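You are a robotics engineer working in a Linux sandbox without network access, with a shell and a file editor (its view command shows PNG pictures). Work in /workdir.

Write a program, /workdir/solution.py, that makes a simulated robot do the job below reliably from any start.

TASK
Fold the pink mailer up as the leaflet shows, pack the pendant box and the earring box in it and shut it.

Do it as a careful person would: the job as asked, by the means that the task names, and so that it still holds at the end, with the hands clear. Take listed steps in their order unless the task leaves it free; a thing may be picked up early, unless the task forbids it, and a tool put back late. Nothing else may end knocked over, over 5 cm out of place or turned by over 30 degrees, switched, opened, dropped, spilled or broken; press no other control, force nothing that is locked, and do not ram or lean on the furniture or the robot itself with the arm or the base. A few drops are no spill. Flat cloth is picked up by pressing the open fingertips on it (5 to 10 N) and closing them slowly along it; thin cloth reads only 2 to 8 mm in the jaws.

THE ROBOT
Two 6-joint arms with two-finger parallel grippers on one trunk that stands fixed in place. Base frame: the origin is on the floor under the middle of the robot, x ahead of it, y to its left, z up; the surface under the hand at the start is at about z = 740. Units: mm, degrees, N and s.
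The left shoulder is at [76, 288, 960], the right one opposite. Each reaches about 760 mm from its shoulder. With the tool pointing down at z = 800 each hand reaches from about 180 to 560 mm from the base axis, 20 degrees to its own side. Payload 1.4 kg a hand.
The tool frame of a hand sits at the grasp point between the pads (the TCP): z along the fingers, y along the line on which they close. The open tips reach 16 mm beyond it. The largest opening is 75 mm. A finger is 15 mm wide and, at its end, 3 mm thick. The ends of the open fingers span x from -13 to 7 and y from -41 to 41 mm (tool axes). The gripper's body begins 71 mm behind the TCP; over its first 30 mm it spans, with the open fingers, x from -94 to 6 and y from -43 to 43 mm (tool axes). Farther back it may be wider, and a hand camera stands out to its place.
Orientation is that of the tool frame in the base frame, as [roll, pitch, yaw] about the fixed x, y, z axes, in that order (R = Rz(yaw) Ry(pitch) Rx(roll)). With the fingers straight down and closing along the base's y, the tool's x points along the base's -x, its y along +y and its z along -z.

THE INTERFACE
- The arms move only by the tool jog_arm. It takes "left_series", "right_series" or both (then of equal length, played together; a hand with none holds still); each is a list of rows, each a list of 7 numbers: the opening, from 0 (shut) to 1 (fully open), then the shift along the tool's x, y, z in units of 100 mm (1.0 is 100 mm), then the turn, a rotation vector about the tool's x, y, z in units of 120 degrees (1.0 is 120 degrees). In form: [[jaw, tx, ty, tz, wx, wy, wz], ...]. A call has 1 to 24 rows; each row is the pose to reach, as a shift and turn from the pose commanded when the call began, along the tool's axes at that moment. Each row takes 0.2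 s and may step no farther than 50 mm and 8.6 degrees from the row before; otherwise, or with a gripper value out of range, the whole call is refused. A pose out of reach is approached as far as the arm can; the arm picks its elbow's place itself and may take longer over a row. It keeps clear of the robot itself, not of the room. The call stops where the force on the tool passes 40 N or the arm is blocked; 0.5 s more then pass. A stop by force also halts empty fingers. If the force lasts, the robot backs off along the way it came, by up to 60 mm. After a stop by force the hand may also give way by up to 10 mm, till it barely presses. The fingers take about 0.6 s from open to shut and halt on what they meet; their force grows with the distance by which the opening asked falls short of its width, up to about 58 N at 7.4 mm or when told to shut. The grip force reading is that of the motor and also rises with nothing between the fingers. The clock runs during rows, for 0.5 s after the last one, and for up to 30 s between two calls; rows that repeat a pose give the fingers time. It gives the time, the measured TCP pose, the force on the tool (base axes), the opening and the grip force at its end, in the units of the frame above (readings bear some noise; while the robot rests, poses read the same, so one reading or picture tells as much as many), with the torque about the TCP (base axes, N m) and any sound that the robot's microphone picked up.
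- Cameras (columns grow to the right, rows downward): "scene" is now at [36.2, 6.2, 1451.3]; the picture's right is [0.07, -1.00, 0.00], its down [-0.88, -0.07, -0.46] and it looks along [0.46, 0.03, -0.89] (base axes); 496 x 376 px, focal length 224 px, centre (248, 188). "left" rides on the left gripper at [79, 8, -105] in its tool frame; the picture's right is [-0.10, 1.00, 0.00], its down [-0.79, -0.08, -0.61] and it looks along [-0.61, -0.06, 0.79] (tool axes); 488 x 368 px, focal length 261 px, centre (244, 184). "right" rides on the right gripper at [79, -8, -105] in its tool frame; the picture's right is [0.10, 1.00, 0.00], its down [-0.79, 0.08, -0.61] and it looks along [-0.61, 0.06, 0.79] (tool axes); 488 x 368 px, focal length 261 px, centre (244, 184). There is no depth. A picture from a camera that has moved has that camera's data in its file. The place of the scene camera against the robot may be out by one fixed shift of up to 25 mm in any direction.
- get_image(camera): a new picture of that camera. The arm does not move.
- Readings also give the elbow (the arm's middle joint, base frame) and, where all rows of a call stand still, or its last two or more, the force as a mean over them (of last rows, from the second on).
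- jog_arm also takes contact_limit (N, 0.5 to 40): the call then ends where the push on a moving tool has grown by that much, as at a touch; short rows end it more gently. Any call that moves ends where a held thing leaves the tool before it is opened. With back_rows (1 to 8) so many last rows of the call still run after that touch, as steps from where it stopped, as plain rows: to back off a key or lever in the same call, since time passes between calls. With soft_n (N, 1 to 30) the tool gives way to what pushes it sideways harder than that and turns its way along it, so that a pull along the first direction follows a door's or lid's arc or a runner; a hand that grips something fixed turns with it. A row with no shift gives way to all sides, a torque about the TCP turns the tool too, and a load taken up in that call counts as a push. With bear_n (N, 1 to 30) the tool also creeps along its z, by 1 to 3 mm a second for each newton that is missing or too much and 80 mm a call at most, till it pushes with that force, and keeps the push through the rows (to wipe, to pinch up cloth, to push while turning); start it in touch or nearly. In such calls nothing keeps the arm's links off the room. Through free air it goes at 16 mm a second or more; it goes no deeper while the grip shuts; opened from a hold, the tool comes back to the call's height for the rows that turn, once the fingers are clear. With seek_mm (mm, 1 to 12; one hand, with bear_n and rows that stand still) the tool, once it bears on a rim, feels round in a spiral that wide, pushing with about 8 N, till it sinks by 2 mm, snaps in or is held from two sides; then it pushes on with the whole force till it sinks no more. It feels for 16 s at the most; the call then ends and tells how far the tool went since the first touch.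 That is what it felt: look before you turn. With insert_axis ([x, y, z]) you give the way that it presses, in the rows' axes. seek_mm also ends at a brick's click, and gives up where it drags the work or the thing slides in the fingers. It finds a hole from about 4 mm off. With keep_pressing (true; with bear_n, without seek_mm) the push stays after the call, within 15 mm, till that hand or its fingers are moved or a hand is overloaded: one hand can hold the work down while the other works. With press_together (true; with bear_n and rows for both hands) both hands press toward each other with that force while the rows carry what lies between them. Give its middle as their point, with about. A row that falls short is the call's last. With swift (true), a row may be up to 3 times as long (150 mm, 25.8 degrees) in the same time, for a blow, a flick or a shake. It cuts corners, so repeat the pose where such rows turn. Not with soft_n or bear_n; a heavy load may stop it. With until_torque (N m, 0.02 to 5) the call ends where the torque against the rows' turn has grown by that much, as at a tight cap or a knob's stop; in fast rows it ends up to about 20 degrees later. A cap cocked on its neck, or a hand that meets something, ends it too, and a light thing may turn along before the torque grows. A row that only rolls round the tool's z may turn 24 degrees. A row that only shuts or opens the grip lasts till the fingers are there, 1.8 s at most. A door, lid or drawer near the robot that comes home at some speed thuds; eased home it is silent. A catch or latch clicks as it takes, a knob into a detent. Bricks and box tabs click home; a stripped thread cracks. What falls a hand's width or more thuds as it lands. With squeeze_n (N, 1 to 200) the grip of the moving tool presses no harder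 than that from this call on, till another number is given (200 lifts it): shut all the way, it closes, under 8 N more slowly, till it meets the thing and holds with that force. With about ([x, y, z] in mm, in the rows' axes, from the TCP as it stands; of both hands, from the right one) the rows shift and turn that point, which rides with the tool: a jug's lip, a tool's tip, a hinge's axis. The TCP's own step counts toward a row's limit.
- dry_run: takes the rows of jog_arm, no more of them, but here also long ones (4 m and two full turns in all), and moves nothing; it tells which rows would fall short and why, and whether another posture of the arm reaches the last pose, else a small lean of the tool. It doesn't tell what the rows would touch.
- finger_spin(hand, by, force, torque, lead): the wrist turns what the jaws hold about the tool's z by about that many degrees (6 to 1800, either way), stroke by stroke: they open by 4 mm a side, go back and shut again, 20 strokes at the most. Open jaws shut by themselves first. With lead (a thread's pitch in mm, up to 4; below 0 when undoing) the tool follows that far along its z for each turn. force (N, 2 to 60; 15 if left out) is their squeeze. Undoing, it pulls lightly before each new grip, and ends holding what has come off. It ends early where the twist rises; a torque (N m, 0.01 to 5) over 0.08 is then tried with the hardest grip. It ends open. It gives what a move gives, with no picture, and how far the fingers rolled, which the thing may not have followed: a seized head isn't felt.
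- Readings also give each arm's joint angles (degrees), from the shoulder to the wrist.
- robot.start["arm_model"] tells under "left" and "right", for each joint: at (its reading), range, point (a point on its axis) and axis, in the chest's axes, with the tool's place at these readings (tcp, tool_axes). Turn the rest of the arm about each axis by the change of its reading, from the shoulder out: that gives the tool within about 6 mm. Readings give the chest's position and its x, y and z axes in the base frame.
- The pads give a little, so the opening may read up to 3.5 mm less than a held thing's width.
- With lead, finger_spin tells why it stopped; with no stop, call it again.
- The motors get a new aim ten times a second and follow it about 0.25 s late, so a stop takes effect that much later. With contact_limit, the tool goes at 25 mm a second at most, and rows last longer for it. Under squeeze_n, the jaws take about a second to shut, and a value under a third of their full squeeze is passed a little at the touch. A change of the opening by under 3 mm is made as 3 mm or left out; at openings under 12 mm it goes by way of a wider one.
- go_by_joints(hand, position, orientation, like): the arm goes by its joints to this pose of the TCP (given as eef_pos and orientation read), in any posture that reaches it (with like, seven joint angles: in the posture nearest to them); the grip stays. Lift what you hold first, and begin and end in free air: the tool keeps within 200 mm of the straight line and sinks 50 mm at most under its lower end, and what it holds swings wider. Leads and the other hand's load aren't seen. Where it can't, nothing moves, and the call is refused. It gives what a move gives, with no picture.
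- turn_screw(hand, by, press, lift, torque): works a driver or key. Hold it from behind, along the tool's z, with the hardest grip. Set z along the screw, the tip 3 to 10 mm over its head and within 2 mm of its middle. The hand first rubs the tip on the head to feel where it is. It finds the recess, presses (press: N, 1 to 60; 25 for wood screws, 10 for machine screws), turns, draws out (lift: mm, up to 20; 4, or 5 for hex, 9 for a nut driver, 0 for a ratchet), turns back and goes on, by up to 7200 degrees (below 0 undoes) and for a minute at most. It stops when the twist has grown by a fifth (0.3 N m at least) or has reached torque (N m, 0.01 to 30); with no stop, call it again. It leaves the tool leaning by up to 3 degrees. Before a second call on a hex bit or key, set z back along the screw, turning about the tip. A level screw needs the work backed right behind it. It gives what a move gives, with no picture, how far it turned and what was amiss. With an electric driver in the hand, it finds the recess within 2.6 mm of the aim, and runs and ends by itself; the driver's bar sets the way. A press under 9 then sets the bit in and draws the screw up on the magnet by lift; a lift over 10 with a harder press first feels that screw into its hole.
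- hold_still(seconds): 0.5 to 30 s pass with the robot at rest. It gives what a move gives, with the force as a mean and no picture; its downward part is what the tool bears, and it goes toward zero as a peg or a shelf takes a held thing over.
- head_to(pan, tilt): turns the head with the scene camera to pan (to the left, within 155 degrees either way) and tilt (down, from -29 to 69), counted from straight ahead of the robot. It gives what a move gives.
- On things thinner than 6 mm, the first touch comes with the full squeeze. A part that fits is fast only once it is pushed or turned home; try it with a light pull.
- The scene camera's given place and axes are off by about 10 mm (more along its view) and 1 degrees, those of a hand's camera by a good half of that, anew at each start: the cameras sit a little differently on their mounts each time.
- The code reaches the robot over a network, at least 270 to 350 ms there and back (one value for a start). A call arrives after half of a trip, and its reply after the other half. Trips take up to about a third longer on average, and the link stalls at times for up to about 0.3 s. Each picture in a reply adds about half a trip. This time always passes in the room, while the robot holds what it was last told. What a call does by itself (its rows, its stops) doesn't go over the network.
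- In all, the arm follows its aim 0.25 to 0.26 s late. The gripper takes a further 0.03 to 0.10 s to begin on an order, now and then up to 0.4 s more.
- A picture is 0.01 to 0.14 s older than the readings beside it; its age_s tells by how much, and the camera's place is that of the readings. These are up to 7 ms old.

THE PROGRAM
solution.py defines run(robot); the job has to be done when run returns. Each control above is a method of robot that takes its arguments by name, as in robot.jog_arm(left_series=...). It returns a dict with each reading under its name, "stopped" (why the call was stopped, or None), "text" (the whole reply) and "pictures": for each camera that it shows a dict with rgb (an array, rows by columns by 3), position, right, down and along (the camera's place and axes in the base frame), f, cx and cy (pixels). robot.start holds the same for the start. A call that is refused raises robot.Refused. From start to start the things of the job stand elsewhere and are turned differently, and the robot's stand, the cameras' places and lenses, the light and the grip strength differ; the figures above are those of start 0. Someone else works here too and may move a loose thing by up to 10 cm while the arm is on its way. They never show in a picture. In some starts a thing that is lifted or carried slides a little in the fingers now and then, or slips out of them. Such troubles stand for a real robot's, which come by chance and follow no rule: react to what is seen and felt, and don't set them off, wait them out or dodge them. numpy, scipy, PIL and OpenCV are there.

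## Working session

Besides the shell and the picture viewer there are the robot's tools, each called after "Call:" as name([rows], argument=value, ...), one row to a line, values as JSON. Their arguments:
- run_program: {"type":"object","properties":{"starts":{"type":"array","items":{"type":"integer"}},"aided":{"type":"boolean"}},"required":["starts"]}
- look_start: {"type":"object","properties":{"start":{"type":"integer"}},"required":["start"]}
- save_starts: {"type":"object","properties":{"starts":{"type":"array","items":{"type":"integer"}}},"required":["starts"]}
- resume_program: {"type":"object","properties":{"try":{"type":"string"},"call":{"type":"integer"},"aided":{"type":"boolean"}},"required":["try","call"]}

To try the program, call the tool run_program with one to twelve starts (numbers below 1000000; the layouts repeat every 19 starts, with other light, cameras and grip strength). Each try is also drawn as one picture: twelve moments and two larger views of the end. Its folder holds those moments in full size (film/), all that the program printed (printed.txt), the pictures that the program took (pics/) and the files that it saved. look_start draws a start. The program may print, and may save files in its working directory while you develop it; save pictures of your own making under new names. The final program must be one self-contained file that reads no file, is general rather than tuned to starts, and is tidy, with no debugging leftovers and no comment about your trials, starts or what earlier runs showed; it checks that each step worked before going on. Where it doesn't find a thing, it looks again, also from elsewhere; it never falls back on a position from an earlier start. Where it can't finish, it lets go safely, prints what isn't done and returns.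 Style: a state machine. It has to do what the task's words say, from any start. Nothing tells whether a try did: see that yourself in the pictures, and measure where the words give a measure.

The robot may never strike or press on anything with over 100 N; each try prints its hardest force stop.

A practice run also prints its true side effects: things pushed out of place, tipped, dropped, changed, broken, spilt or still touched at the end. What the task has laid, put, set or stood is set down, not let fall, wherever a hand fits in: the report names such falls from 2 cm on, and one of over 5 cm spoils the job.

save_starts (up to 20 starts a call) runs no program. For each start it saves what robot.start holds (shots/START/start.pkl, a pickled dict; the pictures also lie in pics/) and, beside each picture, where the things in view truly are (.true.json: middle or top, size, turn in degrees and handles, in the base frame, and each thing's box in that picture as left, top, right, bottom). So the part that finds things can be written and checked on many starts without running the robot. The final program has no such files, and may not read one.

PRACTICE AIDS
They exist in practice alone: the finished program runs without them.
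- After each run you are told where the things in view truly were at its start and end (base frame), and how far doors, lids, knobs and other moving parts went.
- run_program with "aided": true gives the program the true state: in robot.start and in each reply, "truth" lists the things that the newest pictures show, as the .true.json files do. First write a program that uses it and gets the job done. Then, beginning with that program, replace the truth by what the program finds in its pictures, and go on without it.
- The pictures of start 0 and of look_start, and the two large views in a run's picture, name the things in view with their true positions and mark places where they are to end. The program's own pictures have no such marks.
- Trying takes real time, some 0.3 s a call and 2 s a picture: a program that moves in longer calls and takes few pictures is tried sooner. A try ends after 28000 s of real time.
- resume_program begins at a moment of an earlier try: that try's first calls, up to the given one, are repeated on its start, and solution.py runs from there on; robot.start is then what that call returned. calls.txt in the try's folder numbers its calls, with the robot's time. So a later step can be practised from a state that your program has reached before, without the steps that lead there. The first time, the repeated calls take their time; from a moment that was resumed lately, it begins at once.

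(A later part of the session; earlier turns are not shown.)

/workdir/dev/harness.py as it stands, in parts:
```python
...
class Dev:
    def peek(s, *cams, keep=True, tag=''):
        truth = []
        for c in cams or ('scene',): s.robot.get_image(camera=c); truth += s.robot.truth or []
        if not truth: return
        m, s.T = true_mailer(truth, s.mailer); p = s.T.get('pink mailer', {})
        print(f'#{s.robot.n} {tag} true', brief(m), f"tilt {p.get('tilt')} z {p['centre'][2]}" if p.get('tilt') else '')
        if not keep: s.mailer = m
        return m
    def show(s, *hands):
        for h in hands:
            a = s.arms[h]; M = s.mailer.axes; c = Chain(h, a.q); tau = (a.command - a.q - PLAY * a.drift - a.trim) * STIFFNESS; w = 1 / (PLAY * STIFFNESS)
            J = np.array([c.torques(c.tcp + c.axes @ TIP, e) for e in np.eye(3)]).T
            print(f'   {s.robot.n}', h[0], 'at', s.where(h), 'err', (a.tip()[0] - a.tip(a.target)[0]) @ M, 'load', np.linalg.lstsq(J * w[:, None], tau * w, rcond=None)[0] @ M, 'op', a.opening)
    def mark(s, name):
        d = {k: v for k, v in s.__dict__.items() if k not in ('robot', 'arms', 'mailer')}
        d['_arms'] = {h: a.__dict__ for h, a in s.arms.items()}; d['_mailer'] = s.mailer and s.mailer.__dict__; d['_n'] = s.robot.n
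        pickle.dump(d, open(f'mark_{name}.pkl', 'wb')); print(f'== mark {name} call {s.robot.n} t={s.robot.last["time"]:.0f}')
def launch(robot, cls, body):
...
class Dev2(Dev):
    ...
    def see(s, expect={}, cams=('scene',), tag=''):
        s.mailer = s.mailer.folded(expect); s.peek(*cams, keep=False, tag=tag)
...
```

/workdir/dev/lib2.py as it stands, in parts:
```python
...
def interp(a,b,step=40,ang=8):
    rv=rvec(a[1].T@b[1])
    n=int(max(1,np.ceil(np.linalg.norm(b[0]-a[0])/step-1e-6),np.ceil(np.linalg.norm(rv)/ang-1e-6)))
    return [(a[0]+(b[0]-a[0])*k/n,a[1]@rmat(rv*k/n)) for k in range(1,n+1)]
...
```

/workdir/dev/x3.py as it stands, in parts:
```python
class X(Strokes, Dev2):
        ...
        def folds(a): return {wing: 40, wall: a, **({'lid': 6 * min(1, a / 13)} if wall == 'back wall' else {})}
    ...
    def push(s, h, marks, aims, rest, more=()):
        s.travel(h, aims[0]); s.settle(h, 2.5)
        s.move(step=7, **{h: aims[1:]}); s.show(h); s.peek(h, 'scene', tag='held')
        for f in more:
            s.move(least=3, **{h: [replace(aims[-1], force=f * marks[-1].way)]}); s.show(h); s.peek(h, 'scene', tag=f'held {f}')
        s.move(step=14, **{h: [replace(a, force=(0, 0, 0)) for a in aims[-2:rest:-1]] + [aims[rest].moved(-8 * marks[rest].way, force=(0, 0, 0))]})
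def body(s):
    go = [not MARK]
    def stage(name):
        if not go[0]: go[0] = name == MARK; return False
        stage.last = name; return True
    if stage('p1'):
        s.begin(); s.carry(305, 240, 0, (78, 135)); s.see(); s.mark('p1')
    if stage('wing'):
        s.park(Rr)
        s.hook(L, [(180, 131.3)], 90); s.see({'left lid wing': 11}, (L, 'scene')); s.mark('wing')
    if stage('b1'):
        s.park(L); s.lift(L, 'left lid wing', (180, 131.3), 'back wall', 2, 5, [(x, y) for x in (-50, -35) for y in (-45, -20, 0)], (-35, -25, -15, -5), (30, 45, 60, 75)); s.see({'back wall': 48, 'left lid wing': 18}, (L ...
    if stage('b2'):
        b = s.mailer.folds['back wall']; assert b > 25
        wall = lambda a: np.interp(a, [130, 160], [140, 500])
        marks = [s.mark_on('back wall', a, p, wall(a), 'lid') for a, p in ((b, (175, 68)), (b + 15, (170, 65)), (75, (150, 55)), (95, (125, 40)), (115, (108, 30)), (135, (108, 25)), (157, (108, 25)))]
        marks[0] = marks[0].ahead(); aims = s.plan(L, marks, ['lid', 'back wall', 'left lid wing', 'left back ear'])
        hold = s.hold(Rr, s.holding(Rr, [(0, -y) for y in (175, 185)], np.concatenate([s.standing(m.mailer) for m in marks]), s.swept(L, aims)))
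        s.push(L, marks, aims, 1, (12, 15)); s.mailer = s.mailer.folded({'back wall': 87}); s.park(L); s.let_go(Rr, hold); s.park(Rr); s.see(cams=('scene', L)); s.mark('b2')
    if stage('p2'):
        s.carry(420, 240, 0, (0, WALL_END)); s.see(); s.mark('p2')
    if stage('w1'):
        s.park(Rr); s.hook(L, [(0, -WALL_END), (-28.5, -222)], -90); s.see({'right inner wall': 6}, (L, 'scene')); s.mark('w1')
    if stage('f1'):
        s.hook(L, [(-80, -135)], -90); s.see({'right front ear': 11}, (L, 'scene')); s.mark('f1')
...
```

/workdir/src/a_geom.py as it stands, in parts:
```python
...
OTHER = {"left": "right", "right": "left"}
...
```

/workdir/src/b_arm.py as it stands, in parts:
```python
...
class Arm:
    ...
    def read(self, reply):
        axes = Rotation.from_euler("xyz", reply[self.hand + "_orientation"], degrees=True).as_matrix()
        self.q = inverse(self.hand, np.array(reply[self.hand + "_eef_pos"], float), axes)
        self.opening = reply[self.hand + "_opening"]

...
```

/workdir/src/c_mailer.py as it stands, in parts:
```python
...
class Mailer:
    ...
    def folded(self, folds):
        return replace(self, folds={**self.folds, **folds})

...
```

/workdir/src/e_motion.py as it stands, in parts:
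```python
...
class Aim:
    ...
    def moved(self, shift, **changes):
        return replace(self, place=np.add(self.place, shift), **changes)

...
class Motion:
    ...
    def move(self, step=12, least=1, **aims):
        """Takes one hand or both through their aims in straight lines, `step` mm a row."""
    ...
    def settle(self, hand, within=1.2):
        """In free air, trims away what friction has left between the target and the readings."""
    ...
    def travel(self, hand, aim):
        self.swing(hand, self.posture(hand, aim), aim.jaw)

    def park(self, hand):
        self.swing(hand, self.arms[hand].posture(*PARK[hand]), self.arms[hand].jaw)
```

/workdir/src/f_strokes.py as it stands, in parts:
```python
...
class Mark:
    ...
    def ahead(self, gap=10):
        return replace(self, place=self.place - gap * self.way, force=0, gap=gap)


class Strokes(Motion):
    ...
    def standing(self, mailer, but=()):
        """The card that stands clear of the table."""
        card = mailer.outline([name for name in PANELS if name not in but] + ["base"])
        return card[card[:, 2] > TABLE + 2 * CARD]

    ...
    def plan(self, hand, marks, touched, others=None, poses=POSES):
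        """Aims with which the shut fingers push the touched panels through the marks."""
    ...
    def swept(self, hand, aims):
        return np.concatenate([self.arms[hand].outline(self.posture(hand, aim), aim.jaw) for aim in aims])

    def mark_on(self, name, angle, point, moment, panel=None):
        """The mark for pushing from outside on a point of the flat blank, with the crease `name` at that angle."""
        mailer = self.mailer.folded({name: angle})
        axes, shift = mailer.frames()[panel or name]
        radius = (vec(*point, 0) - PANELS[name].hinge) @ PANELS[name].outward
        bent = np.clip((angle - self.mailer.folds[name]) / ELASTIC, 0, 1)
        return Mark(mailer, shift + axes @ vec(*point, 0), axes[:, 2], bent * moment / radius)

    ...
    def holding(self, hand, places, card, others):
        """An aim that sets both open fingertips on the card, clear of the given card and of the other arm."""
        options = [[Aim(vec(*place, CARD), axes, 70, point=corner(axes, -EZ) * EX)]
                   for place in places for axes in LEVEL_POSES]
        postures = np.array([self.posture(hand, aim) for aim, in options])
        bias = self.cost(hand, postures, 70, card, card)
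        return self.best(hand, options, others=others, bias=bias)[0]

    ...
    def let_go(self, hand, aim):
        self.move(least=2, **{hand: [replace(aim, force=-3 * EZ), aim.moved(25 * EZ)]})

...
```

```bash
cd /workdir; cat src/e_motion.py src/f_strokes.py
```

```text
# ---------------------------------------------------------------- moving the arms

ROBOT_BODY = np.r_[balls(sheet(vec(100, -430, 880), 62 * EX, 860 * EY, 25), 14),
                   balls(sheet(vec(150, -430, 780), 70 * EZ, 860 * EY, 25), 23)]
PARK = {hand: (vec(300, 400 * s, 960), tool(180 + 15 * s)) for hand, s in SIDE.items()}


@dataclass
class Aim:
    """A pose for a hand, in the mailer's frame."""
    place: np.ndarray          # where the working point is to be
    axes: np.ndarray
    jaw: float = 0.0           # opening in mm
    force: tuple = (0, 0, 0)   # what the working point is to push with
    point: tuple = (0, 0, 0)   # the working point, from midway between the tips, in the tool's axes

    def moved(self, shift, **changes):
        return replace(self, place=np.add(self.place, shift), **changes)

    def drawn_back(self, distance, **changes):
        return self.moved(-distance * self.axes[:, 2], **changes)

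    def tip(self, mailer):
        return mailer.world(self.place - self.axes @ self.point), mailer.axes @ self.axes


class Motion:
    """Moves the soft arms: each command leads its target by the friction and the load to be expected."""

    def __init__(self, robot):
        self.robot = robot
        self.arms = {hand: Arm(hand, robot.start) for hand in SIDE}
        self.mailer = None
        self.things = {}

    # -- commands

    def jog(self, series, **options):
        """Plays (joint command, opening) rows of equal number for one hand or both."""
        rows, last = {hand: [] for hand in series}, {hand: self.arms[hand].command for hand in series}
        for step in zip(*series.values()):
            ends = [Chain(hand, [last[hand], q]) for hand, (q, _) in zip(series, step)]
            parts = 1 + int(max(max(norm(c.tcp[1] - c.tcp[0]) / 45, norm(rotvec(c.axes[0].T @ c.axes[1])) / 8)
                                for c in ends))
            for hand, (q, jaw) in zip(series, step):
                rows[hand] += [(between, jaw) for between in np.linspace(last[hand], q, parts + 1)[1:]]
                last[hand] = q
        for first in range(0, len(rows[hand]), 24):
            arguments = {}
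            for hand in rows:
                arm, (commands, jaws) = self.arms[hand], zip(*rows[hand][first:first + 24])
                start, chain = Chain(hand, arm.command), Chain(hand, commands)
                arguments[hand + "_series"] = np.c_[np.clip(np.array(jaws) / OPEN, 0, 1),
                                                    (chain.tcp - start.tcp) @ start.axes / 100,
                                                    rotvec(start.axes.T @ chain.axes) / 120].tolist()
                arm.command, arm.jaw = commands[-1], jaws[-1]
            self.take(self.robot.jog_arm(**arguments, **options))

    def take(self, reply):
        for arm in self.arms.values():
            arm.read(reply)
        if reply["stopped"] or "short" in reply["text"]:
            for arm in self.arms.values():
                arm.halt()
            raise Trouble(f"an arm stopped: {reply['stopped'] or 'it fell short of its aim'}")

    def lead(self, hand, targets, jaws, pushes):
        arm, rows = self.arms[hand], []
        if (joint_margin(np.array(targets)) < np.minimum(1, joint_margin(arm.target) - .5)).any():
            raise Trouble(f"the {hand} hand cannot reach its aim")
        for q, jaw, push in zip(targets, jaws, pushes):
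            arm.drift = np.clip(arm.drift + (q - arm.target) / .1, -1, 1)
            arm.target, arm.push = q, push
            rows.append((q + PLAY * arm.drift + arm.trim + push * (1 / STIFFNESS + FLEX), jaw))
        return rows

    def move(self, step=12, least=1, **aims):
        """Takes one hand or both through their aims in straight lines, `step` mm a row."""
        series = {hand: [] for hand in aims}
        for ends in zip(*aims.values()):
            legs = [(self.arms[hand].tip(self.arms[hand].target), aim.tip(self.mailer))
                    for hand, aim in zip(aims, ends)]
            count = max(least, *(int(max(norm(b[0] - a[0]), 3 * norm(rotvec(a[1].T @ b[1]))) / step) + 1
                                 for a, b in legs))
            share = np.linspace(0, 1, count + 1)[1:, None]
            for hand, aim, (a, b) in zip(aims, ends, legs):
                arm = self.arms[hand]
                targets = arm.posture(a[0] + share * (b[0] - a[0]), a[1] @ turn(share * rotvec(a[1].T @ b[1])))
                chain = Chain(hand, targets[-1])
                push = chain.torques(chain.tcp + chain.axes @ (TIP + aim.point), self.mailer.axes @ aim.force)
                series[hand] += self.lead(hand, targets, arm.jaw + share[:, 0] * (aim.jaw - arm.jaw),
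                                          arm.push + share * (push - arm.push))
                arm.jaw = aim.jaw
        self.jog(series)

    def grip(self, hand, jaw, squeeze=200):
        self.jog({hand: [(self.arms[hand].command, jaw)]}, squeeze_n=squeeze)
        return self.arms[hand].opening

    def settle(self, hand, within=1.2):
        """In free air, trims away what friction has left between the target and the readings."""
        arm = self.arms[hand]
        for _ in range(4):
            if norm(arm.tip()[0] - arm.tip(arm.target)[0]) < within:
                return
            miss = arm.target - arm.q
            off = np.abs(miss) > .08
            arm.drift = np.where(off, np.clip(arm.drift + 1.2 * np.sign(miss), -1, 1), arm.drift)
            arm.trim = arm.trim + .7 * miss * off
            self.jog({hand: self.lead(hand, [arm.target], [arm.jaw], [arm.push])})

    def where(self, hand, point=(0, 0, 0)):
        """Where a working point of the hand has got to, in the mailer's frame."""
        arm = self.arms[hand]
        tip, axes = arm.tip(arm.q - FLEX * arm.push)
        return self.mailer.local(tip + axes @ point)

    # -- free moves

    def posture(self, hand, aim):
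        return self.arms[hand].posture(*aim.tip(self.mailer))

    def obstacles(self, hand):
        other = self.arms[OTHER[hand]]
        around = [ROBOT_BODY, other.outline(other.q, other.jaw) + [0, 0, 0, 15], *self.things.values()]
        return np.concatenate(around + ([self.mailer.outline()] if self.mailer else []))

    def room(self, hand, postures, jaw, obstacles):
        arm = self.arms[hand]
        return np.min([*arm.clearance(postures, jaw, obstacles), *arm.headroom(postures, jaw)], axis=0)

    def route(self, hand, goal, jaw):
        """Postures between which the arm can go straight by its joints without touching anything."""
        arm, obstacles = self.arms[hand], self.obstacles(hand)
        ends = np.array([arm.target, goal])
        at_ends = self.room(hand, ends, jaw, obstacles)
        chance = np.random.default_rng(0)

        def free(a, b):
            postures = np.linspace(a, b, int(np.abs(b - a).max() / 2.5) + 3)
            tips = arm.tip(postures)[0]
            needed = np.minimum(18, (at_ends[:, None] - 2 + .2 * norm(tips - arm.tip(ends)[0][:, None])).min(0))
            return all((self.room(hand, postures[k::4], jaw, obstacles) >= needed[k::4]).all() for k in (2, 0, 1))

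        def ways_out(q):
            tip, axes = arm.tip(q)
            shifts = [-b * axes[:, 2] + u * EZ for b, u in ((0, 60), (70, 0), (50, 70), (0, 140), (130, 40), (80, 160))]
            shifts += [50 * heading(way) + 100 * EZ for way in (0, 90, 180, 270)]
            postures = arm.posture(tip + np.array(shifts), axes)
            return [[]] + [[p] for p in postures[joint_margin(postures) > 3] if free(q, p)]

        if free(*ends):
            return [goal]
        park = arm.posture(*PARK[hand])
        pairs = sorted(itertools.product(enumerate(ways_out(ends[0])), enumerate(ways_out(goal))),
                       key=lambda pair: pair[0][0] + pair[1][0])
        for attempt in range(150):
            middle = [[], [park]][attempt] if attempt < 2 else [
                (ends.mean(0) + park) / 2 + chance.normal(size=6) * [20, 15, 20, 20, 25, 25]]
            if middle and joint_margin(middle[0]) < 3:
                continue
            for (_, out), (_, into) in pairs if attempt < 2 else [pairs[chance.integers(len(pairs))]]:
                chain = [(out or [ends[0]])[0], *middle, (into or [goal])[0]]
                if all(free(a, b) for a, b in zip(chain, chain[1:])):
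                    return out + middle + into + [goal]
        raise Trouble(f"the {hand} hand finds no free way")

    def swing(self, hand, goal, jaw):
        """Takes an arm through free air to a posture."""
        arm = self.arms[hand]
        if joint_margin(goal) < 1:
            raise Trouble(f"the {hand} hand cannot reach its aim")
        targets, last = [], arm.target
        for q in self.route(hand, goal, max(jaw, arm.jaw)):
            share = np.linspace(0, 1, int(np.abs(q - last).max() / 5) + 3)[1:, None]
            targets += list(last + (q - last) * (share + share ** 2 * (3 - 2 * share)) / 2)
            last = q
        arm.trim = np.zeros(6)
        self.jog({hand: self.lead(hand, targets, np.linspace(arm.jaw, jaw, len(targets)), np.zeros((len(targets), 6)))})

    def travel(self, hand, aim):
        self.swing(hand, self.posture(hand, aim), aim.jaw)

    def park(self, hand):
        self.swing(hand, self.arms[hand].posture(*PARK[hand]), self.arms[hand].jaw)


# ---------------------------------------------------------------- planning strokes

LEANS = [(0, 0)] + list(itertools.product((12, 24, 36, 46, 55, 64), range(0, 360, 20)))
POSES = np.array([tool(camera, *lean) for camera in range(0, 360, 15) for lean in LEANS])
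LEVEL_POSES = np.array([tool(camera, lean, camera) for camera in range(0, 360, 15) for lean in range(-30, 40, 10)])
FINGER = 3.0         # thickness of a fingertip
ELASTIC = 13.0       # a crease springs back fully from this angle


def corner(axes, way):
    """The point of the shut fingertips that leads when they move that way."""
    lead = np.clip(np.einsum("...i,...ij->...j", way, axes) / .15, -1, 1)
    return vec(1.75 + 6.25 * lead[..., 0], 2 * lead[..., 1], 0)


def lacking(have, need):
    """Cost of having less room than is wanted."""
    return 10 * (np.maximum(need - have, 0) / need) ** 2 + 20 * np.maximum(-have, 0) / need


@dataclass
class Mark:
    """One moment of a stroke: how the mailer stands, where the fingertip is and how it pushes."""
    mailer: Mailer
    place: np.ndarray
    way: np.ndarray
    force: float = 0.0
    gap: float = 0.0     # how far the fingers keep from the card
    slack: float = 8.0   # how far the tip may stay short of its place because the finger's flank touches first

    def ahead(self, gap=10):
        return replace(self, place=self.place - gap * self.way, force=0, gap=gap)


class Strokes(Motion):
    """Chooses how to hold a hand so that only its fingertips touch the card, and does the basic strokes."""

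    def postures(self, hand, places, axes, points=(0, 0, 0)):
        tips = places - np.einsum("...ij,...j->...i", axes, np.asarray(points, float))
        return self.arms[hand].posture(self.mailer.world(tips), self.mailer.axes @ axes)

    def cost(self, hand, postures, jaw, card, untouched=None, others=None):
        """How cramped each posture is, among the card, the other things and the balls `others`."""
        arm = self.arms[hand]
        cost = 3 * lacking(joint_margin(postures), 16) + lacking(arm.headroom(postures, jaw)[1], 20)
        cost += lacking(np.min(arm.clearance(postures, jaw, np.concatenate([ROBOT_BODY, *self.things.values()])), 0), 30)
        cost += lacking(arm.clearance(postures, jaw, card)[1], 26)
        if untouched is not None and len(untouched):
            cost += lacking(arm.clearance(postures, jaw, untouched)[0], 14)
        if others is not None:
            cost += lacking(np.min(arm.clearance(postures, jaw, others), 0) - 25, 40)
        return cost

    def standing(self, mailer, but=()):
        """The card that stands clear of the table."""
        card = mailer.outline([name for name in PANELS if name not in but] + ["base"])
        return card[card[:, 2] > TABLE + 2 * CARD]

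    def best(self, hand, options, touched=(), others=None, bias=0):
        """Of several lists of aims, the one that leaves the most room."""
        costs = np.zeros(len(options)) + bias
        for aims in zip(*options):
            postures = self.postures(hand, *(np.array([getattr(a, k) for a in aims]) for k in ("place", "axes", "point")))
            able = joint_margin(postures) > 3
            costs[~able] = np.inf
            if able.any():
                costs[able] += self.cost(hand, postures[able], aims[0].jaw, self.mailer.outline(),
                                         self.standing(self.mailer, touched), others)
        if costs.min() > 150:
            raise Trouble(f"the {hand} hand has no room for its stroke")
        self.note(hand, costs.min(), options[costs.argmin()])
        return options[costs.argmin()]

    def plan(self, hand, marks, touched, others=None, poses=POSES):
        """Aims with which the shut fingers push the touched panels through the marks."""
        arm, steps = self.arms[hand], []
        for mark in marks:
            points = corner(poses, mark.way)
            able = joint_margin(self.postures(hand, mark.place, poses, points)) > 4
            axes, points, back = poses[able], points[able], np.full(able.sum(), 40.0)
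            pushed = mark.mailer.outline(touched)
            for _ in range(7):
                postures = self.postures(hand, mark.place - back[:, None] * mark.way, axes, points)
                back = np.clip(back - arm.clearance(postures, 0, pushed)[0] + .7 * mark.gap, 0, 40)
            postures = self.postures(hand, mark.place - back[:, None] * mark.way, axes, points)
            cost = self.cost(hand, postures, 0, mark.mailer.outline(), self.standing(mark.mailer, touched), others)
            cost += (back / mark.slack) ** 2 + lacking(arm.headroom(postures, 0)[0], 4) + 1e3 * (joint_margin(postures) < 3)
            kept = np.argsort(cost)[:500]
            steps.append([values[kept] for values in (cost, postures, axes, points, back)])
        if min(len(step[0]) for step in steps) == 0:
            raise Trouble(f"the {hand} hand cannot reach the {touched[0]}")
        total, links = steps[0][0], []
        for before, after in zip(steps, steps[1:]):
            change = after[1][:, None] - before[1]
            ways = total + dot(change, change) / 300
            links.append(ways.argmin(1))
            total = ways.min(1) + after[0]
        if total.min() > 150:
            raise Trouble(f"the {hand} hand has no room at the {touched[0]}")
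        chosen = [total.argmin()]
        for link in links[::-1]:
            chosen.insert(0, link[chosen[0]])
        aims = [Aim(mark.place - back[k] * mark.way, axes[k], 0, mark.force * mark.way, points[k])
                for mark, (_, _, axes, points, back), k in zip(marks, steps, chosen)]
        self.note(hand, np.array([s[0][k] for s, k in zip(steps, chosen)]), aims, [s[4][k] for s, k in zip(steps, chosen)])
        return aims

    def swept(self, hand, aims):
        return np.concatenate([self.arms[hand].outline(self.posture(hand, aim), aim.jaw) for aim in aims])

    def mark_on(self, name, angle, point, moment, panel=None):
        """The mark for pushing from outside on a point of the flat blank, with the crease `name` at that angle."""
        mailer = self.mailer.folded({name: angle})
        axes, shift = mailer.frames()[panel or name]
        radius = (vec(*point, 0) - PANELS[name].hinge) @ PANELS[name].outward
        bent = np.clip((angle - self.mailer.folds[name]) / ELASTIC, 0, 1)
        return Mark(mailer, shift + axes @ vec(*point, 0), axes[:, 2], bent * moment / radius)

    # -- holding the card down

    def holding(self, hand, places, card, others):
        """An aim that sets both open fingertips on the card, clear of the given card and of the other arm."""
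        options = [[Aim(vec(*place, CARD), axes, 70, point=corner(axes, -EZ) * EX)]
                   for place in places for axes in LEVEL_POSES]
        postures = np.array([self.posture(hand, aim) for aim, in options])
        bias = self.cost(hand, postures, 70, card, card)
        return self.best(hand, options, others=others, bias=bias)[0]

    def hold(self, hand, aim, force=22):
        self.travel(hand, aim.moved(25 * EZ))
        self.move(**{hand: [aim.moved(3 * EZ)]})
        self.settle(hand, 2)
        self.move(least=2, **{hand: [replace(aim, force=-f * EZ) for f in (3, force / 2, force)]})
        return aim

    def let_go(self, hand, aim):
        self.move(least=2, **{hand: [replace(aim, force=-3 * EZ), aim.moved(25 * EZ)]})

    # -- lifting a flat panel by its edge

    def hook(self, hand, edges, azimuth, angle=30, press=20, squeeze=7):
        """One fingertip pins the card behind a crease while the other draws the panel's edge up."""
        out, axis, half = heading(azimuth), heading(azimuth + 90), 37.0

        def aim(edge, axes, swing=0, width=half, force=0, share=1, jaw=None):
            way = np.sign(axes[:, 1] @ out)
            pin = corner(axes, -EZ) * EX - way * width * EY
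            point = pin + way * width * (1 - share) * EY
            axes = turn(-swing * axis) @ axes
            place = vec(*edge, CARD) - 2 * half * out + axes @ (point - pin)
            return Aim(place, axes, 2 * width if jaw is None else jaw, -force * EZ, point)

        starts = [(edge, turn(2.4 * axis) @ turn(tilt * out) @ tool(azimuth + side), abs(tilt))
                  for edge in edges for tilt in range(-30, 31, 10) for side in (90, -90)]
        options = [[aim(edge, axes), aim(edge, axes, angle)] for edge, axes, _ in starts]
        chosen = self.best(hand, options, bias=[(t / 15) ** 2 for *_, t in starts])
        start = next(s[:2] for s, option in zip(starts, options) if option is chosen)
        feeler = aim(*start, -2, share=-1).moved(2.6 * EZ)
        self.travel(hand, feeler.moved(7 * out + 30 * EZ))
        self.move(**{hand: [feeler.moved(7 * out + 3 * EZ)]})
        self.settle(hand)
        self.move(least=3, **{hand: [feeler.moved(7 * out, force=-2.5 * EZ), feeler.moved(-3 * out, force=-2.5 * (EZ + out))]})
        self.show(hand)
        shift = (self.where(hand, feeler.point) - feeler.place) * [1, 1, 0]
        self.move(least=2, **{hand: [aim(*start, force=f, share=s).moved(shift) for f, s in ((press / 2, .2), (press, .6))]})
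        width = min(half, (self.grip(hand, 0, squeeze) or 70) / 2)
        self.show(hand)
        self.move(step=24, **{hand: [aim(*start, swing, width, press, 1, 0).moved(shift) for swing in (0, angle)]})
        self.look_held(hand)
        self.grip(hand, OPEN)
        self.move(**{hand: [aim(*start, .6 * angle).moved(shift), aim(*start, .5 * angle).moved(shift + 45 * EZ)]})

    def scoop(self, name, edge, depth, slope, axes):
        """Aims that slip one finger under a panel's raised edge, tilt the panel to `slope` and close on it."""
        jaw, edge, out = 24, vec(*edge, 0), PANELS[name].outward
        lower = corner(axes, -EZ) * EX - np.sign(axes[2, 1]) * jaw / 2 * EY
        held = self.mailer.folded({name: slope}).place(name, edge - depth * out + CARD / 2 * EZ)
        aim = Aim(edge + 7 * out + FINGER * abs(axes[2, 1]) * EZ, axes, jaw, point=lower)
        return [aim, aim.moved(-13 * out + 1.5 * EZ), replace(aim, place=held, force=EZ - out),
                Aim(held, axes, CARD + 2, EZ - out, lower * EX)]

    def slip_under(self, hand, aims):
        """Feels for the table at the first aim, and goes through the others from just above it."""
        self.travel(hand, aims[0].moved(25 * EZ))
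        self.move(**{hand: [aims[0].moved(5 * EZ)]})
        self.settle(hand)
        self.move(least=4, **{hand: [aims[0].moved(-3 * EZ, force=-1.5 * EZ)]})
        shift = (self.where(hand, aims[0].point) - aims[0].place) * EZ
        print('   table at', shift)
        self.move(least=2, **{hand: [aims[0].moved(shift + 2 * EZ)]})
        self.settle(hand, 1)
        self.show(hand)
        self.move(step=4, least=2, **{hand: [aim.moved(shift) for aim in aims[1:]]})

    def riding(self, aim, name, before, after):
        """Where an aim that rides on a panel comes to when the folds change."""
        (a, p), (b, q) = (self.mailer.folded(folds).frames()[name] for folds in (before, after))
        return replace(aim, place=b @ a.T @ (aim.place - p) + q, axes=b @ a.T @ aim.axes)

    # -- carrying the blank

    def carry(self, x, y, yaw, spot, clamp=5, press=3):
        """Clamps the blank between both hands, by an edge on either side, and slides it over the table."""
        start, goal = self.mailer, Mailer(x, y, yaw, self.mailer.folds)
        aims = {}
        for hand, s in SIDE.items():
            options = []
            for tilt in range(0, 45, 5):
                axes = turn(-tilt * EY) @ tool(180, 11, 90 * s)
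                aim = Aim(vec(spot[0], s * (spot[1] + 1.5), 0), axes, point=(7.5 * min(1, tilt / 10), 0, 0))
                options.append([aim, self.carried(aim, goal)])
            aims[hand] = self.best(hand, options, PANELS, bias=np.arange(len(options)) * .3)[0]
            self.travel(hand, aims[hand].moved((0, 12 * s, 30)))

        def both(make):
            return {hand: make(aims[hand], s) for hand, s in SIDE.items()}

        def along(aim, s):
            poses = np.linspace([start.x, start.y, start.yaw], [x, y, yaw], 9)[1:]
            path = [self.carried(replace(aim, force=(0, -s * clamp, -press)), Mailer(*pose)) for pose in poses]
            way = path[-1].place - aim.place
            return [replace(a, force=a.force + .9 * press * way / max(norm(way), 20)) for a in path]

        self.move(step=6, **both(lambda a, s: [a.moved(12 * s * EY, force=-press * EZ)]))
        self.move(step=3, least=4, **both(lambda a, s: [replace(a, force=(0, -s * f, -press)) for f in (3, clamp + 1)]))
        self.show(*SIDE)
        self.move(step=8, **both(along))
        self.mailer = goal
        self.show(*SIDE)
        self.move(step=8, least=3, **both(lambda a, s: [a.moved(12 * s * EY, force=-EZ), a.moved((0, 24 * s, 8)),
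                                                        a.moved((0, 28 * s, 50))]))

    def carried(self, aim, goal):
        """Where an aim that rides with the mailer comes to when the mailer goes to `goal`."""
        spin = self.mailer.axes.T @ goal.axes
        return replace(aim, place=self.mailer.local(goal.world(aim.place)), axes=spin @ aim.axes, force=spin @ aim.force)
```

```bash
cd /workdir; cat dev/harness.py dev/mk.py dev/fake.py dev/o.sh dev/last.sh dev/dbg.py dev/c4.py; ls runs
```

```text
import pickle, base64, builtins, time, traceback
np.set_printoptions(precision=1, suppress=True, linewidth=200)
_out = None
def print(*a):
    global _out
    _out = _out or open('out.txt', 'w')
    _out.write(' '.join(' '.join(str(x) for x in a).replace('[ ', '[').split()) + '\n'); _out.flush()
def short(n): return ''.join(w[0] for w in n.replace('lid wing', 'wing').replace('lid','Lid').split())
class Proxy:
    def __init__(s, robot, calls): s.r, s.n, s.start, s.Refused, s.last, s.log, s.job, s.truth = robot, calls, robot.start, robot.Refused, robot.start, [], None, robot.start.get('truth')
    def __getattr__(s, name):
        def call(**k):
            r = getattr(s.r, name)(**k); s.n += 1
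            if name == 'get_image':
                s.truth = r.get('truth'); p = dict(r['pictures'][k['camera']]); p['rgb'] = cv2.imencode('.png', p['rgb'])[1]
                s.log.append((s.n, k['camera'], p, {h: (a.q, a.opening, a.errors) for h, a in s.job.arms.items()}, s.truth, s.job.mailer and (s.job.mailer.x, s.job.mailer.y, s.job.mailer.yaw, dict(s.job.mailer.folds))))
            elif name != 'dry_run':
                s.last = r
                tx = [l for l in r['text'].split('\n') if l.split(':')[0] not in r and not l.startswith('stops so') and 'allow a turn' not in l and l.strip()]
                tx += [l for l in r['text'].split('\n') if 'short' in l]
                if tx or r['stopped'] or r.get('sound'): print('  TEXT', s.n, r['stopped'], r.get('sound'), tx)
            return r
        return call
def true_mailer(truth, old):
    T = {t['name'].replace('pink mailer ', ''): t for t in truth}
    m = (old or Mailer(400, 100, 0)).folded({k: t['now'] for k, t in T.items() if 'now' in t})
    A, Bw = [], []
    MID = {'front wall': (-85.4, 0), 'back wall': (85.6, 0), 'lid': (169.6, 0), 'tuck flap': (251.5, 0)}
    for h, s in SIDE.items(): MID.update({h + ' front ear': (-84.1, s * 108.7), h + ' back ear': (84.1, s * 108.7), h + ' outer wall': (0, s * 119.8), h + ' wall top': (0, s * 154.7), h + ' inner wall': (0, s * 189.1)})
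    for k, t in T.items():
        if k == 'pink mailer': A += [np.zeros(3)]; Bw += [t['centre']]
        elif k in MID and all(n in T or n == 'base' for n in (PANELS[k].parent, PANELS[PANELS[k].parent].parent or 'base')): A += [m.place(k, (*MID[k], 1.5))]; Bw += [t['centre']]
    if len(A) < 3: return m, T
    A, Bw = np.array(A)[:, :2], np.array(Bw)[:, :2]; a, b = A - A.mean(0), Bw - Bw.mean(0)
    yaw = atan2((a[:, 0] * b[:, 1] - a[:, 1] * b[:, 0]).sum(), (a * b).sum()); c = Bw.mean(0) - turn(yaw * EZ)[:2, :2] @ A.mean(0)
    return replace(m, x=c[0], y=c[1], yaw=yaw), T
def brief(m): return f'{m.x:.1f} {m.y:.1f} {m.yaw:.1f} ' + ' '.join(f'{short(k)}={v:.0f}' for k, v in m.folds.items() if abs(v) > 1.5)
class Dev:
    def peek(s, *cams, keep=True, tag=''):
        truth = []
        for c in cams or ('scene',): s.robot.get_image(camera=c); truth += s.robot.truth or []
        if not truth: return
        m, s.T = true_mailer(truth, s.mailer); p = s.T.get('pink mailer', {})
        print(f'#{s.robot.n} {tag} true', brief(m), f"tilt {p.get('tilt')} z {p['centre'][2]}" if p.get('tilt') else '')
        if not keep: s.mailer = m
        return m
    def show(s, *hands):
        for h in hands:
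            a = s.arms[h]; M = s.mailer.axes; c = Chain(h, a.q); tau = (a.command - a.q - PLAY * a.drift - a.trim) * STIFFNESS; w = 1 / (PLAY * STIFFNESS)
            J = np.array([c.torques(c.tcp + c.axes @ TIP, e) for e in np.eye(3)]).T
            print(f'   {s.robot.n}', h[0], 'at', s.where(h), 'err', (a.tip()[0] - a.tip(a.target)[0]) @ M, 'load', np.linalg.lstsq(J * w[:, None], tau * w, rcond=None)[0] @ M, 'op', a.opening)
    def mark(s, name):
        d = {k: v for k, v in s.__dict__.items() if k not in ('robot', 'arms', 'mailer')}
        d['_arms'] = {h: a.__dict__ for h, a in s.arms.items()}; d['_mailer'] = s.mailer and s.mailer.__dict__; d['_n'] = s.robot.n
        pickle.dump(d, open(f'mark_{name}.pkl', 'wb')); print(f'== mark {name} call {s.robot.n} t={s.robot.last["time"]:.0f}')
def launch(robot, cls, body):
    d = pickle.loads(base64.b64decode(STATE)) if STATE else None
    p = Proxy(robot, d['_n'] if d else 0)
    if d:
        job = cls.__new__(cls); job.robot = p; job.arms = {}
        for h, v in d.pop('_arms').items(): job.arms[h] = Arm.__new__(Arm); job.arms[h].__dict__.update(v)
        m = d.pop('_mailer'); job.mailer = m and Mailer(**m); job.__dict__.update(d)
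    else: job = cls(p)
    p.job = job
    try: body(job)
    except Exception:
        print(traceback.format_exc()[-900:]); builtins.print('FAILED', traceback.format_exc()[-300:])
    finally: pickle.dump(p.log, open('log.pkl', 'wb'))
def describe(R):
    lean = np.degrees(np.arccos(np.clip(-R[2, 2], -1, 1))); toward = atan2(-R[1, 2], -R[0, 2]) % 360
    x = turn(-lean * heading(toward + 90)) @ R[:, 0]
    return f'c{atan2(x[1], x[0]) % 360:.0f} l{lean:.0f} t{toward:.0f}'
class Dev2(Dev):
    def note(s, hand, cost, aims, back=()):
        a, o = s.arms[hand], s.arms[OTHER[hand]]; Q = np.array([s.posture(hand, m) for m in aims]); J = np.array([m.jaw for m in aims]); d = [describe(m.axes) for m in aims]
        def low(v): return f'{v.min():.0f}@{v.argmin()}'
        print('plan', hand[0], 'cost', np.round(np.sum(cost), 1), *[x for i, x in enumerate(d) if i == 0 or x != d[i - 1] and (i % 2 == 0 or i == len(d) - 1)], '| jm', low(joint_margin(Q)), 'table', low(a.headroom(Q, J.max())[1]), 'body', low(np.min(a.clearance(Q, J, np.concatenate([ROBOT_BODY, *s.things.values()])), 0)),
              'card', low(a.clearance(Q, J, s.mailer.outline())[1]), 'arm', low(np.min(a.clearance(Q, J, o.outline(o.q, o.jaw)), 0)), *(['back', np.round(back).astype(int)] if len(back) else [aims[0].place]))
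    def look_held(s, h): s.show(h); s.peek(h, tag='held')
    def see(s, expect={}, cams=('scene',), tag=''):
        s.mailer = s.mailer.folded(expect); s.peek(*cams, keep=False, tag=tag)
    def begin(s):
        for h in SIDE: s.arms[h].errors = np.array(CAL[h]); s.arms[h].errors[14] -= 1.2 * SIDE[h]
        s.peek('scene', keep=False)
FAKE = False
L, Rr = 'left', 'right'
"""mk.py experiment [run mark]: builds solution.py; with a mark, for resuming."""
import sys,glob,base64,pickle,os
os.chdir('/workdir')
src=''.join(open(f).read() for f in sorted(glob.glob('src/[a-y]_*.py'))); state=''; mark=''
if len(sys.argv)>2:
    run=glob.glob(f'runs/{int(sys.argv[2]):03d}_*')[0]; mark=sys.argv[3]; b=open(f'{run}/mark_{mark}.pkl','rb').read(); state=base64.b64encode(b).decode(); print('resume',os.path.basename(run),'call',pickle.loads(b)['_n'])
open('solution.py','w').write(src+f'STATE={state!r}\nMARK={mark!r}\n'+open('dev/c4.py').read()+open('dev/harness.py').read()+open(f'dev/{sys.argv[1]}.py').read())
import sys,pickle,json,os,runpy,types,numpy as np
sys.path.insert(0,'/workdir/dev')
from kin import *
class Fake:
    class Refused(Exception): pass
    def __init__(s,n):
        s.start=pickle.load(open(f'/workdir/shots/{n}/start.pkl','rb')); s.truth=[]
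        for c in ('scene','left','right'): s.truth+=json.load(open(f'/workdir/shots/{n}/pics/000_{c}.true.json'))['things']
        s.start['truth']=s.truth; s.t=0; s.n=0; s.op={h:75 for h in SIDE}; s.P={}
    def reply(s,job):
        r=dict(s.start,time=s.t,stopped=None,text='')
        for h,a in job.arms.items():
            p,R=fk(h,a.target); r[h+'_eef_pos']=list(p); r[h+'_orientation']=list(Rot.from_matrix(R).as_euler('xyz',degrees=True)); r[h+'_opening']=max(a.jaw,getattr(job,'fake_hold',0))
        return r
    def jog_arm(s,**k):
        s.n+=1; s.t+=max(len(v) for n,v in k.items() if 'series' in n)*.2+.8
        return s.reply(sys._getframe(1).f_locals['s'].job)
    def hold_still(s,seconds): s.t+=seconds; return s.reply(sys._getframe(1).f_locals['s'].job)
    def get_image(s,camera): return dict(pictures=s.start['pictures'],truth=s.truth if s.n==0 and not s.resumed else None)
if __name__=='__main__':
    os.chdir('/tmp'); f=Fake(int(sys.argv[1]) if len(sys.argv)>1 else 4); m=types.ModuleType('sol'); sys.modules['sol']=m
    exec(compile(open('/workdir/solution.py').read(),'solution.py','exec'),m.__dict__); f.resumed=bool(m.STATE); m.FAKE=True; m.run(f); print('fake end',f.n,'calls',round(f.t),'s')
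#!/bin/bash
cd /workdir; R=$(ls -d runs/* | sort -V | tail -1); cat $R/out.txt | grep -E "${1:-.}" | cut -c1-${2:-170}
#!/bin/bash
# usage: last.sh [sed range of pics] [cols] [scale]
cd /workdir; R=$(ls -d runs/* | sort -V | tail -1); echo $R
python3 dev/mont.py v/a.png ${2:-4} ${3:-1} $(ls $R/pics/*.png | sort -V | sed -n "${1:-4,15p}")
"""runs the fake, then leaves the job as J and its module's names in globals"""
import sys,os,types
sys.path.insert(0,'/workdir/dev')
from fake import Fake
def run_fake(n=4):
    os.chdir('/tmp'); f=Fake(n); m=types.ModuleType('sol'); sys.modules['sol']=m
    exec(compile(open('/workdir/solution.py').read(),'solution.py','exec'),m.__dict__); f.resumed=bool(m.STATE); m.FAKE=True
    keep=[]; old=m.Proxy.__init__
    def init(s,*a): old(s,*a); keep.append(s)
    m.Proxy.__init__=init; m.run(f); return keep[0].job,{k:v for k,v in m.__dict__.items() if k not in('print','__name__')}
CAL={'left': [0.026, -0.015, -0.158, 1.574, 0.667, -1.386, 7.258, -4.526, 7.106, 0.395, 0.046, 0.197, 8.886, -1.986, 2.966, 0.103, -0.956, -0.31, -0.261, 0.157], 'right': [-0.602, -0.87, 0.586, 2.859, -0.5, -3.579, 0.556, 0.367, -8.063, 0.547, 0.534, -0.172, 15.964, 4.28, -0.81, -0.122, -1.104, 0.003, 0.032, -0.127]}
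002_start1
003_start4
004_start4
005_start4
006_start4
007_start4
008_start4
009_start4
010_start4
011_start4
012_start4
013_start4
014_start4
015_start4
016_start4
017_start4
018_start4
019_start4
020_start4
021_start4
022_start4
023_start4
024_start4
025_start4
026_start4
027_start4
028_start4
029_start4
030_start4
031_start4
032_start4
033_start4
034_start4
035_start4
036_start4
037_start4
038_start4
039_start4
040_start4
041_start4
042_start4
```

```bash
cd /workdir; ls runs/042_start4 runs/042_start4/film runs/042_start4/pics | head -60; ls v | head -80; python3 dev/mk.py x3 38 ears; python3 dev/fake.py; cat /tmp/out.txt | cut -c1-200
```

```text
runs/042_start4:
calls.txt
film
film.png
log.pkl
mark_e.pkl
out.txt
pics
printed.txt
solution.py

runs/042_start4/film:
00_358s.png
01_358s.png
02_377s.png
03_377s.png
04_377s.png
05_384s.png
06_384s.png
07_394s.png
08_394s.png
09_394s.png
10_395s.png
11_395s.png

runs/042_start4/pics:
207_right.json
207_right.png
209_right.json
209_right.png
211_right.json
211_right.png
212_right.json
212_right.png
213_scene.json
213_scene.png
218_right.json
218_right.png
219_scene.json
219_scene.png
a.png
b.png
fit11.pkl
fit11b.pkl
mosaic.png
resume 038_start4 call 158
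fake end 11 calls 25 s
plan r cost 136.4 c278 l63 t263 c276 l62 t265 | jm 55@2 table 15@2 body 116@2 card 2@0 arm 96@0 [12.8 -84.7 57.6]
[np.float64(47.60763533178487), np.float64(38.425651434212035), np.float64(29.753012548996956)]
162 r at [15.4 -66.9 64. ] err [-0. -0. 0.] load [-0.1 -0.2 -7.4] op 47.60763533178487
164 r at [ 7.8 -65.5 63.1] err [-0. -0. -0.] load [-0.2 -0.2 -10.5] op 29.753012548996956
166 r at [10.4 -61.6 71.2] err [-0. -0. 0.] load [-0.3 -0.4 -19. ] op 29.753012548996956
== mark e call 176 t=25
```

View /workdir/start0/pics/000_scene.png

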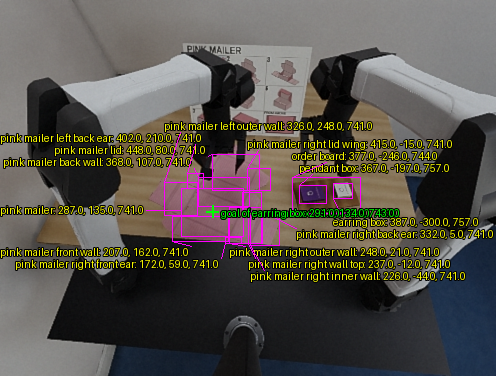

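```bash
cd /workdir; cut -c1-190 runs/029_start4/out.txt | head -30; echo; grep -n "front wall\|-117\|LID_HINGE" dev/x1.py dev/x2.py dev/e*.py | cut -c1-220; for r in 03{0,1,2,3,4}; do echo == $r; grep -E "^#|TEXT|Trouble" runs/${r}_start4/out.txt | cut -c1-130 | tail -7; done
```

```text
plan l cost [12.1 4.8 4.8 0.4 0. 0. 0. ] ['c225 l46 t90', 'c210 l46 t90', 'c195 l46 t90', 'c165 l24 t60', 'c150 l24 t30', 'c150 l24 t30', 'c150 l24 t30'] jm [12 14 22 27 24 28 33] back [20 1
plan r cost 0.0 ['c135 l30 t315'] jm [30] [ 0. -185. 3.]
53 l at [14.9 28.5 36.1] err [5. 8.9 12.8] load [-5.7 -2.6 -16.3] op 0.0
#55 held true 313.5 235.0 -1.7 bw=144 lbe=-15 lw=20 rbe=-15
56 l at [10.8 29. 30.9] err [0.9 9.4 7.6] load [-5.9 -2.3 -16.3] op 0.0
#58 held 12 true 313.4 235.0 -1.7 bw=149 lbe=-28 lw=20 rbe=-28
59 l at [8. 29. 27.8] err [-1.9 9.3 4.5] load [-6.2 -2.1 -16.7] op 0.0
#61 held 15 true 313.5 235.0 -1.7 bw=152 lbe=-40 lw=20 rbe=-40
#67 true 313.4 235.1 -1.8 bw=87 lbe=-18 lw=20
== mark b2 call 67 t=157
plan l cost 0.0 ['c180 l11 t90', 'c182 l11 t92'] jm [51 38] [ 0. 220.7 0. ]
plan r cost 0.1 ['c180 l11 t270', 'c182 l11 t272'] jm [64 46] [ 0. -220.7 0. ]
71 l at [ 0.1 219.6 0.9] err [0.2 -1.1 0.9] load [-0.3 -6.5 -3.6] op 0.0
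71 r at [ 1.1 -216.9 0.8] err [1.2 3.9 0.8] load [0.1 6.1 -1.9] op 0.0
72 l at [-9.4 214.5 0.4] err [-9.3 -6.2 0.4] load [4. -4.8 -3.8] op 0.0
72 r at [-14.1 -222.6 1.7] err [-14. -1.8 1.8] load [4.9 6.3 -5.2] op 0.0
#74 true 409.1 236.0 -0.7 bw=81 lbe=-18 lw=20 rbe=-18
== mark p2 call 74 t=176
plan l cost 0.0 ['c90 l2 t180', 'c90 l24 t360'] jm [45 30] [-47.2 -45. 3. ]
85 l at [-74.4 -47.2 8.5] err [2. -0.5 -7.2] load [-2.2 -0.8 -22.2] op 46.6
#86 held true 408.3 235.4 -0.8 fw=3 bw=75 lbe=-18 lw=20 rbe=-18
#90 true 407.3 235.7 -0.8 fw=4 bw=74 lbe=-18 lw=20 rbe=-18
== mark f1 call 90 t=210
plan l cost [0.4 3. 5.1 0. 0.1 0. 0. 0. ] ['c90 l12 t90', 'c60 l0 t180', 'c60 l0 t180', 'c60 l0 t180', 'c60 l0 t180', 'c60 l0 t180', 'c60 l0 t180', 'c60 l0 t180'] jm [30 32 33 31 28 26 24 23
plan r cost 22.4 ['c135 l30 t315'] jm [29] [ 0. -185. 3.]
plan l cost [1.2 3. 5.1 0.3 0. 0. 0. 0. ] ['c75 l12 t60', 'c60 l0 t180', 'c60 l0 t180', 'c60 l12 t120', 'c60 l24 t120', 'c75 l36 t120', 'c90 l46 t120', 'c90 l46 t120'] jm [34 32 33 27 20 25 
96 l at [-17.4 -27.4 10.6] err [-9.1 13.8 -17.4] load [-1. 1. 1.2] op 0.0
#98 held true 446.0 233.0 -10.9 fw=7 bw=74 lbe=-18 lw=20 rbe=-18
99 l at [-16.7 -21.2 8.1] err [-8.5 20.1 -19.9] load [0.5 -0.3 -2.1] op 0.0
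#101 held 12 true 445.9 233.1 -10.9 fw=7 bw=74 lbe=-18 lw=20 rbe=-18

dev/x2.py:63:    s.hook(Rr, (-LID_HINGE, -40), 180, 63, 23, 10, 24, 'front wall')
dev/e4.py:18:    hook(b,Rr,(-117.2,-40),180,63.2,270,24,10,(5,10,14,18,22,26),name='front wall')
== 030
#85 held true 412.6 243.8 -2.3 bw=81 lbe=-18 lw=20 rfe=15 rbe=-18
#89 true 413.0 245.7 -2.7 bw=80 lbe=-18 lw=20 rfe=15 rbe=-18
#100 held true 413.0 245.5 -2.6 bw=80 lbe=-18 lw=20 rfe=40 rbe=-18
#103 true 413.0 245.5 -2.7 fw=24 bw=80 lbe=-18 lw=20 rfe=52 rbe=-18
#106 true 413.2 245.6 -2.7 fw=54 bw=80 lbe=-18 lw=20 rfe=69 rbe=-18
#112 true 413.1 245.6 -2.6 fw=26 bw=80 lbe=-18 lw=20 rfe=35 rbe=-18
== 031
#100 held true 413.0 245.6 -2.7 bw=80 lbe=-18 lw=20 rfe=40 rbe=-18
#103 true 412.3 246.2 -3.5 fw=36 bw=80 lbe=-18 lw=20 rfe=45 rbe=-18
#106 true 412.1 246.4 -3.7 fw=62 bw=80 lbe=-18 lw=20 rfe=64 rbe=-18
#112 true 412.0 246.5 -3.7 fw=31 bw=80 lbe=-18 lw=20 rfe=32 rbe=-18
== 032
#99 held true 413.2 245.5 -2.5 fw=2 bw=80 lbe=-18 lw=20 rfe=40 rbe=-18
#102 true 413.0 245.6 -2.7 fw=45 bw=80 lbe=-18 lw=20 rfe=40 rbe=-18
#105 true 413.0 245.7 -2.7 fw=91 bw=80 lbe=-18 lw=20 rfe=41 rbe=-18
#111 true 413.1 245.6 -2.7 fw=48 bw=80 lbe=-18 lw=20 rfe=21 rbe=-18
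#123 held true 416.5 245.7 -3.5 fw=104 bw=80 lbe=-18 lw=20 rfe=20 rbe=-18 row=-3 tilt 1 z 743.0
#126 held 12 true 416.8 245.6 -3.6 fw=104 bw=80 lbe=-18 lw=20 rfe=19 rbe=-18 row=-3 tilt 1 z 743.0
#133 true 416.9 245.6 -3.7 fw=58 bw=80 lbe=-18 lw=20 rfe=19 rbe=-18
== 033
#121 true 405.5 246.9 -1.3 fw=92 bw=80 lbe=-18 lw=20 rfe=21 rbe=-18
#126 held true 405.6 246.8 -1.3 fw=92 bw=80 lbe=-18 lw=20 rfe=168 rbe=-18
#129 true 405.5 246.8 -1.3 fw=92 bw=80 lbe=-18 lw=20 rfe=92 rbe=-18
#135 held true 410.9 250.4 2.3 fw=92 bw=71 lbe=-18 lw=20 rfe=92 rbe=140 rw=50
#138 true 410.2 249.8 1.5 fw=92 bw=72 lbe=-18 lw=20 rfe=85 rbe=75 rw=50
== 034
#127 held true 405.6 246.6 -1.3 fw=92 bw=76 lbe=-18 lw=20 rfe=21 rbe=162
#130 true 405.7 246.5 -1.3 fw=92 bw=76 lbe=-18 lw=20 rfe=21 rbe=87
#136 held true 405.7 246.3 -1.4 fw=92 bw=76 lbe=-18 lw=20 rfe=161 rbe=87
#139 true 405.8 246.2 -1.4 fw=92 bw=76 lbe=-18 lw=20 rfe=90 rbe=87
```

```bash
cd /workdir; sed -n '1,/^def body/p' dev/x3.py | sed '$d' > dev/xlib.py
sed -i "s#open('dev/harness.py').read()+#open('dev/harness.py').read()+open('dev/xlib.py').read()+#" dev/mk.py
cat > dev/x5.py <<'E'
class Y(X):
    def overfold(s, h, name, point, touched, holds, last=170):
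        b = s.mailer.folds[name]
        wall = lambda a: np.interp(a, [130, 150], [140, 850])
        marks = [s.mark_on(name, a, point, wall(a)) for a in (b, *np.linspace(b + 15, 130, 3), 145, 158, last)]
        marks[0] = marks[0].ahead(); aims = s.plan(h, marks, touched)
        hold = s.hold(OTHER[h], s.holding(OTHER[h], holds, np.concatenate([s.standing(m.mailer) for m in marks]), s.swept(h, aims)))
        s.travel(h, aims[0]); s.settle(h, 2.5)
        s.move(step=7, **{h: aims[1:-1]}); s.show(h); s.peek(h, 'scene', tag='held')
        s.move(step=4, **{h: aims[-1:]}); s.show(h); s.peek(h, 'scene', tag='held')
        for f in (20, 24):
            s.move(least=3, **{h: [replace(aims[-1], force=f * marks[-1].way)]}); s.show(h); s.peek(h, 'scene', tag=f'held {f}')
        s.move(step=14, **{h: [replace(a, force=(0, 0, 0)) for a in aims[-2:0:-1]] + [aims[1].moved(-15 * marks[1].way, force=(0, 0, 0))]})
        s.mailer = s.mailer.folded({name: 86}); s.park(h); s.see(cams=('scene', h)); s.let_go(OTHER[h], hold); s.park(OTHER[h]); s.see(cams=('scene', h))
def body(s):
    s.overfold(L, 'back wall', (110, 20), ['lid', 'back wall', 'left lid wing', 'left back ear'], [(0, -y) for y in (175, 185)]); s.mark('b3')
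def run(robot): launch(robot, Y, body)
E
python3 dev/mk.py x5 29 p2; python3 dev/fake.py; cat /tmp/out.txt | cut -c1-200
```

```text
resume 029_start4 call 74
FAILED ^^^^^
  File "solution.py", line 562, in swing
    for q in self.route(hand, goal, max(jaw, arm.jaw)):
             ~~~~~~~~~~^^^^^^^^^^^^^^^^^^^^^^^^^^^^^^^
  File "solution.py", line 554, in route
    raise Trouble(f"the {hand} hand finds no free way")
sol.Trouble: the left hand finds no free way

fake end 3 calls 6 s
plan l cost 31.7 c210 l24 t80 c225 l24 t60 | jm 18@0 table 42@6 body 91@0 card -30@4 arm 156@5 back [17 0 0 0 0 0 0]
plan r cost 0.0 c135 l30 t315 | jm 28@0 table 25@0 body 74@0 card 29@0 arm 269@0 [ 0. -185. 3.]
body(job) ~~~~^^^^^ File "solution.py", line 1007, in body s.overfold(L, 'back wall', (110, 20), ['lid', 'back wall', 'left lid wing', 'left back ear'], [(0, -y) for y in (175, 185)]); s.mark('b3') ~~
```

```bash
cd /workdir; python3 - <<'E'
import re
t=open('dev/x5.py').read()
t=t.replace("def overfold(s, h, name, point, touched, holds, last=170):","def overfold(s, h, name, points, touched, holds, last=170):")
t=t.replace("marks = [s.mark_on(name, a, point, wall(a)) for a in (b, *np.linspace(b + 15, 130, 3), 145, 158, last)]","marks = [s.mark_on(name, a, p, wall(a)) for a, p in zip((b, *np.linspace(b + 15, 130, 3), 145, 158, last), points)]")
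t=t.replace("'back wall', (110, 20),","'back wall', [(150, 60), (130, 45), (112, 35)] + [(110, 25)] * 4,")
open('dev/x5.py','w').write(t)
E
python3 dev/mk.py x5 29 p2; python3 dev/fake.py; cat /tmp/out.txt | cut -c1-200
```

```text
resume 029_start4 call 74
fake end 15 calls 44 s
plan l cost 9.7 c195 l46 t100 c150 l24 t60 | jm 14@1 table 61@6 body 100@0 card -32@4 arm 145@4 back [6 0 0 0 0 0 0]
plan r cost 0.0 c135 l30 t315 | jm 28@0 table 25@0 body 74@0 card 29@0 arm 269@0 [ 0. -185. 3.]
81 l at [11.8 17.9 28. ] err [-0. -0. 0.] load [-5.8 -0.2 -15.2] op 0.0
84 l at [5.2 17.8 17.5] err [0. 0. -0.] load [-2.3 -0.2 -16.4] op 0.0
87 l at [5.2 17.3 18.8] err [0. 0. -0.] load [-3.1 -0.3 -21.6] op 0.0
90 l at [5.2 16.9 19.8] err [0. 0. -0.] load [-3.7 -0.4 -25.9] op 0.0
== mark b3 call 101 t=44
```

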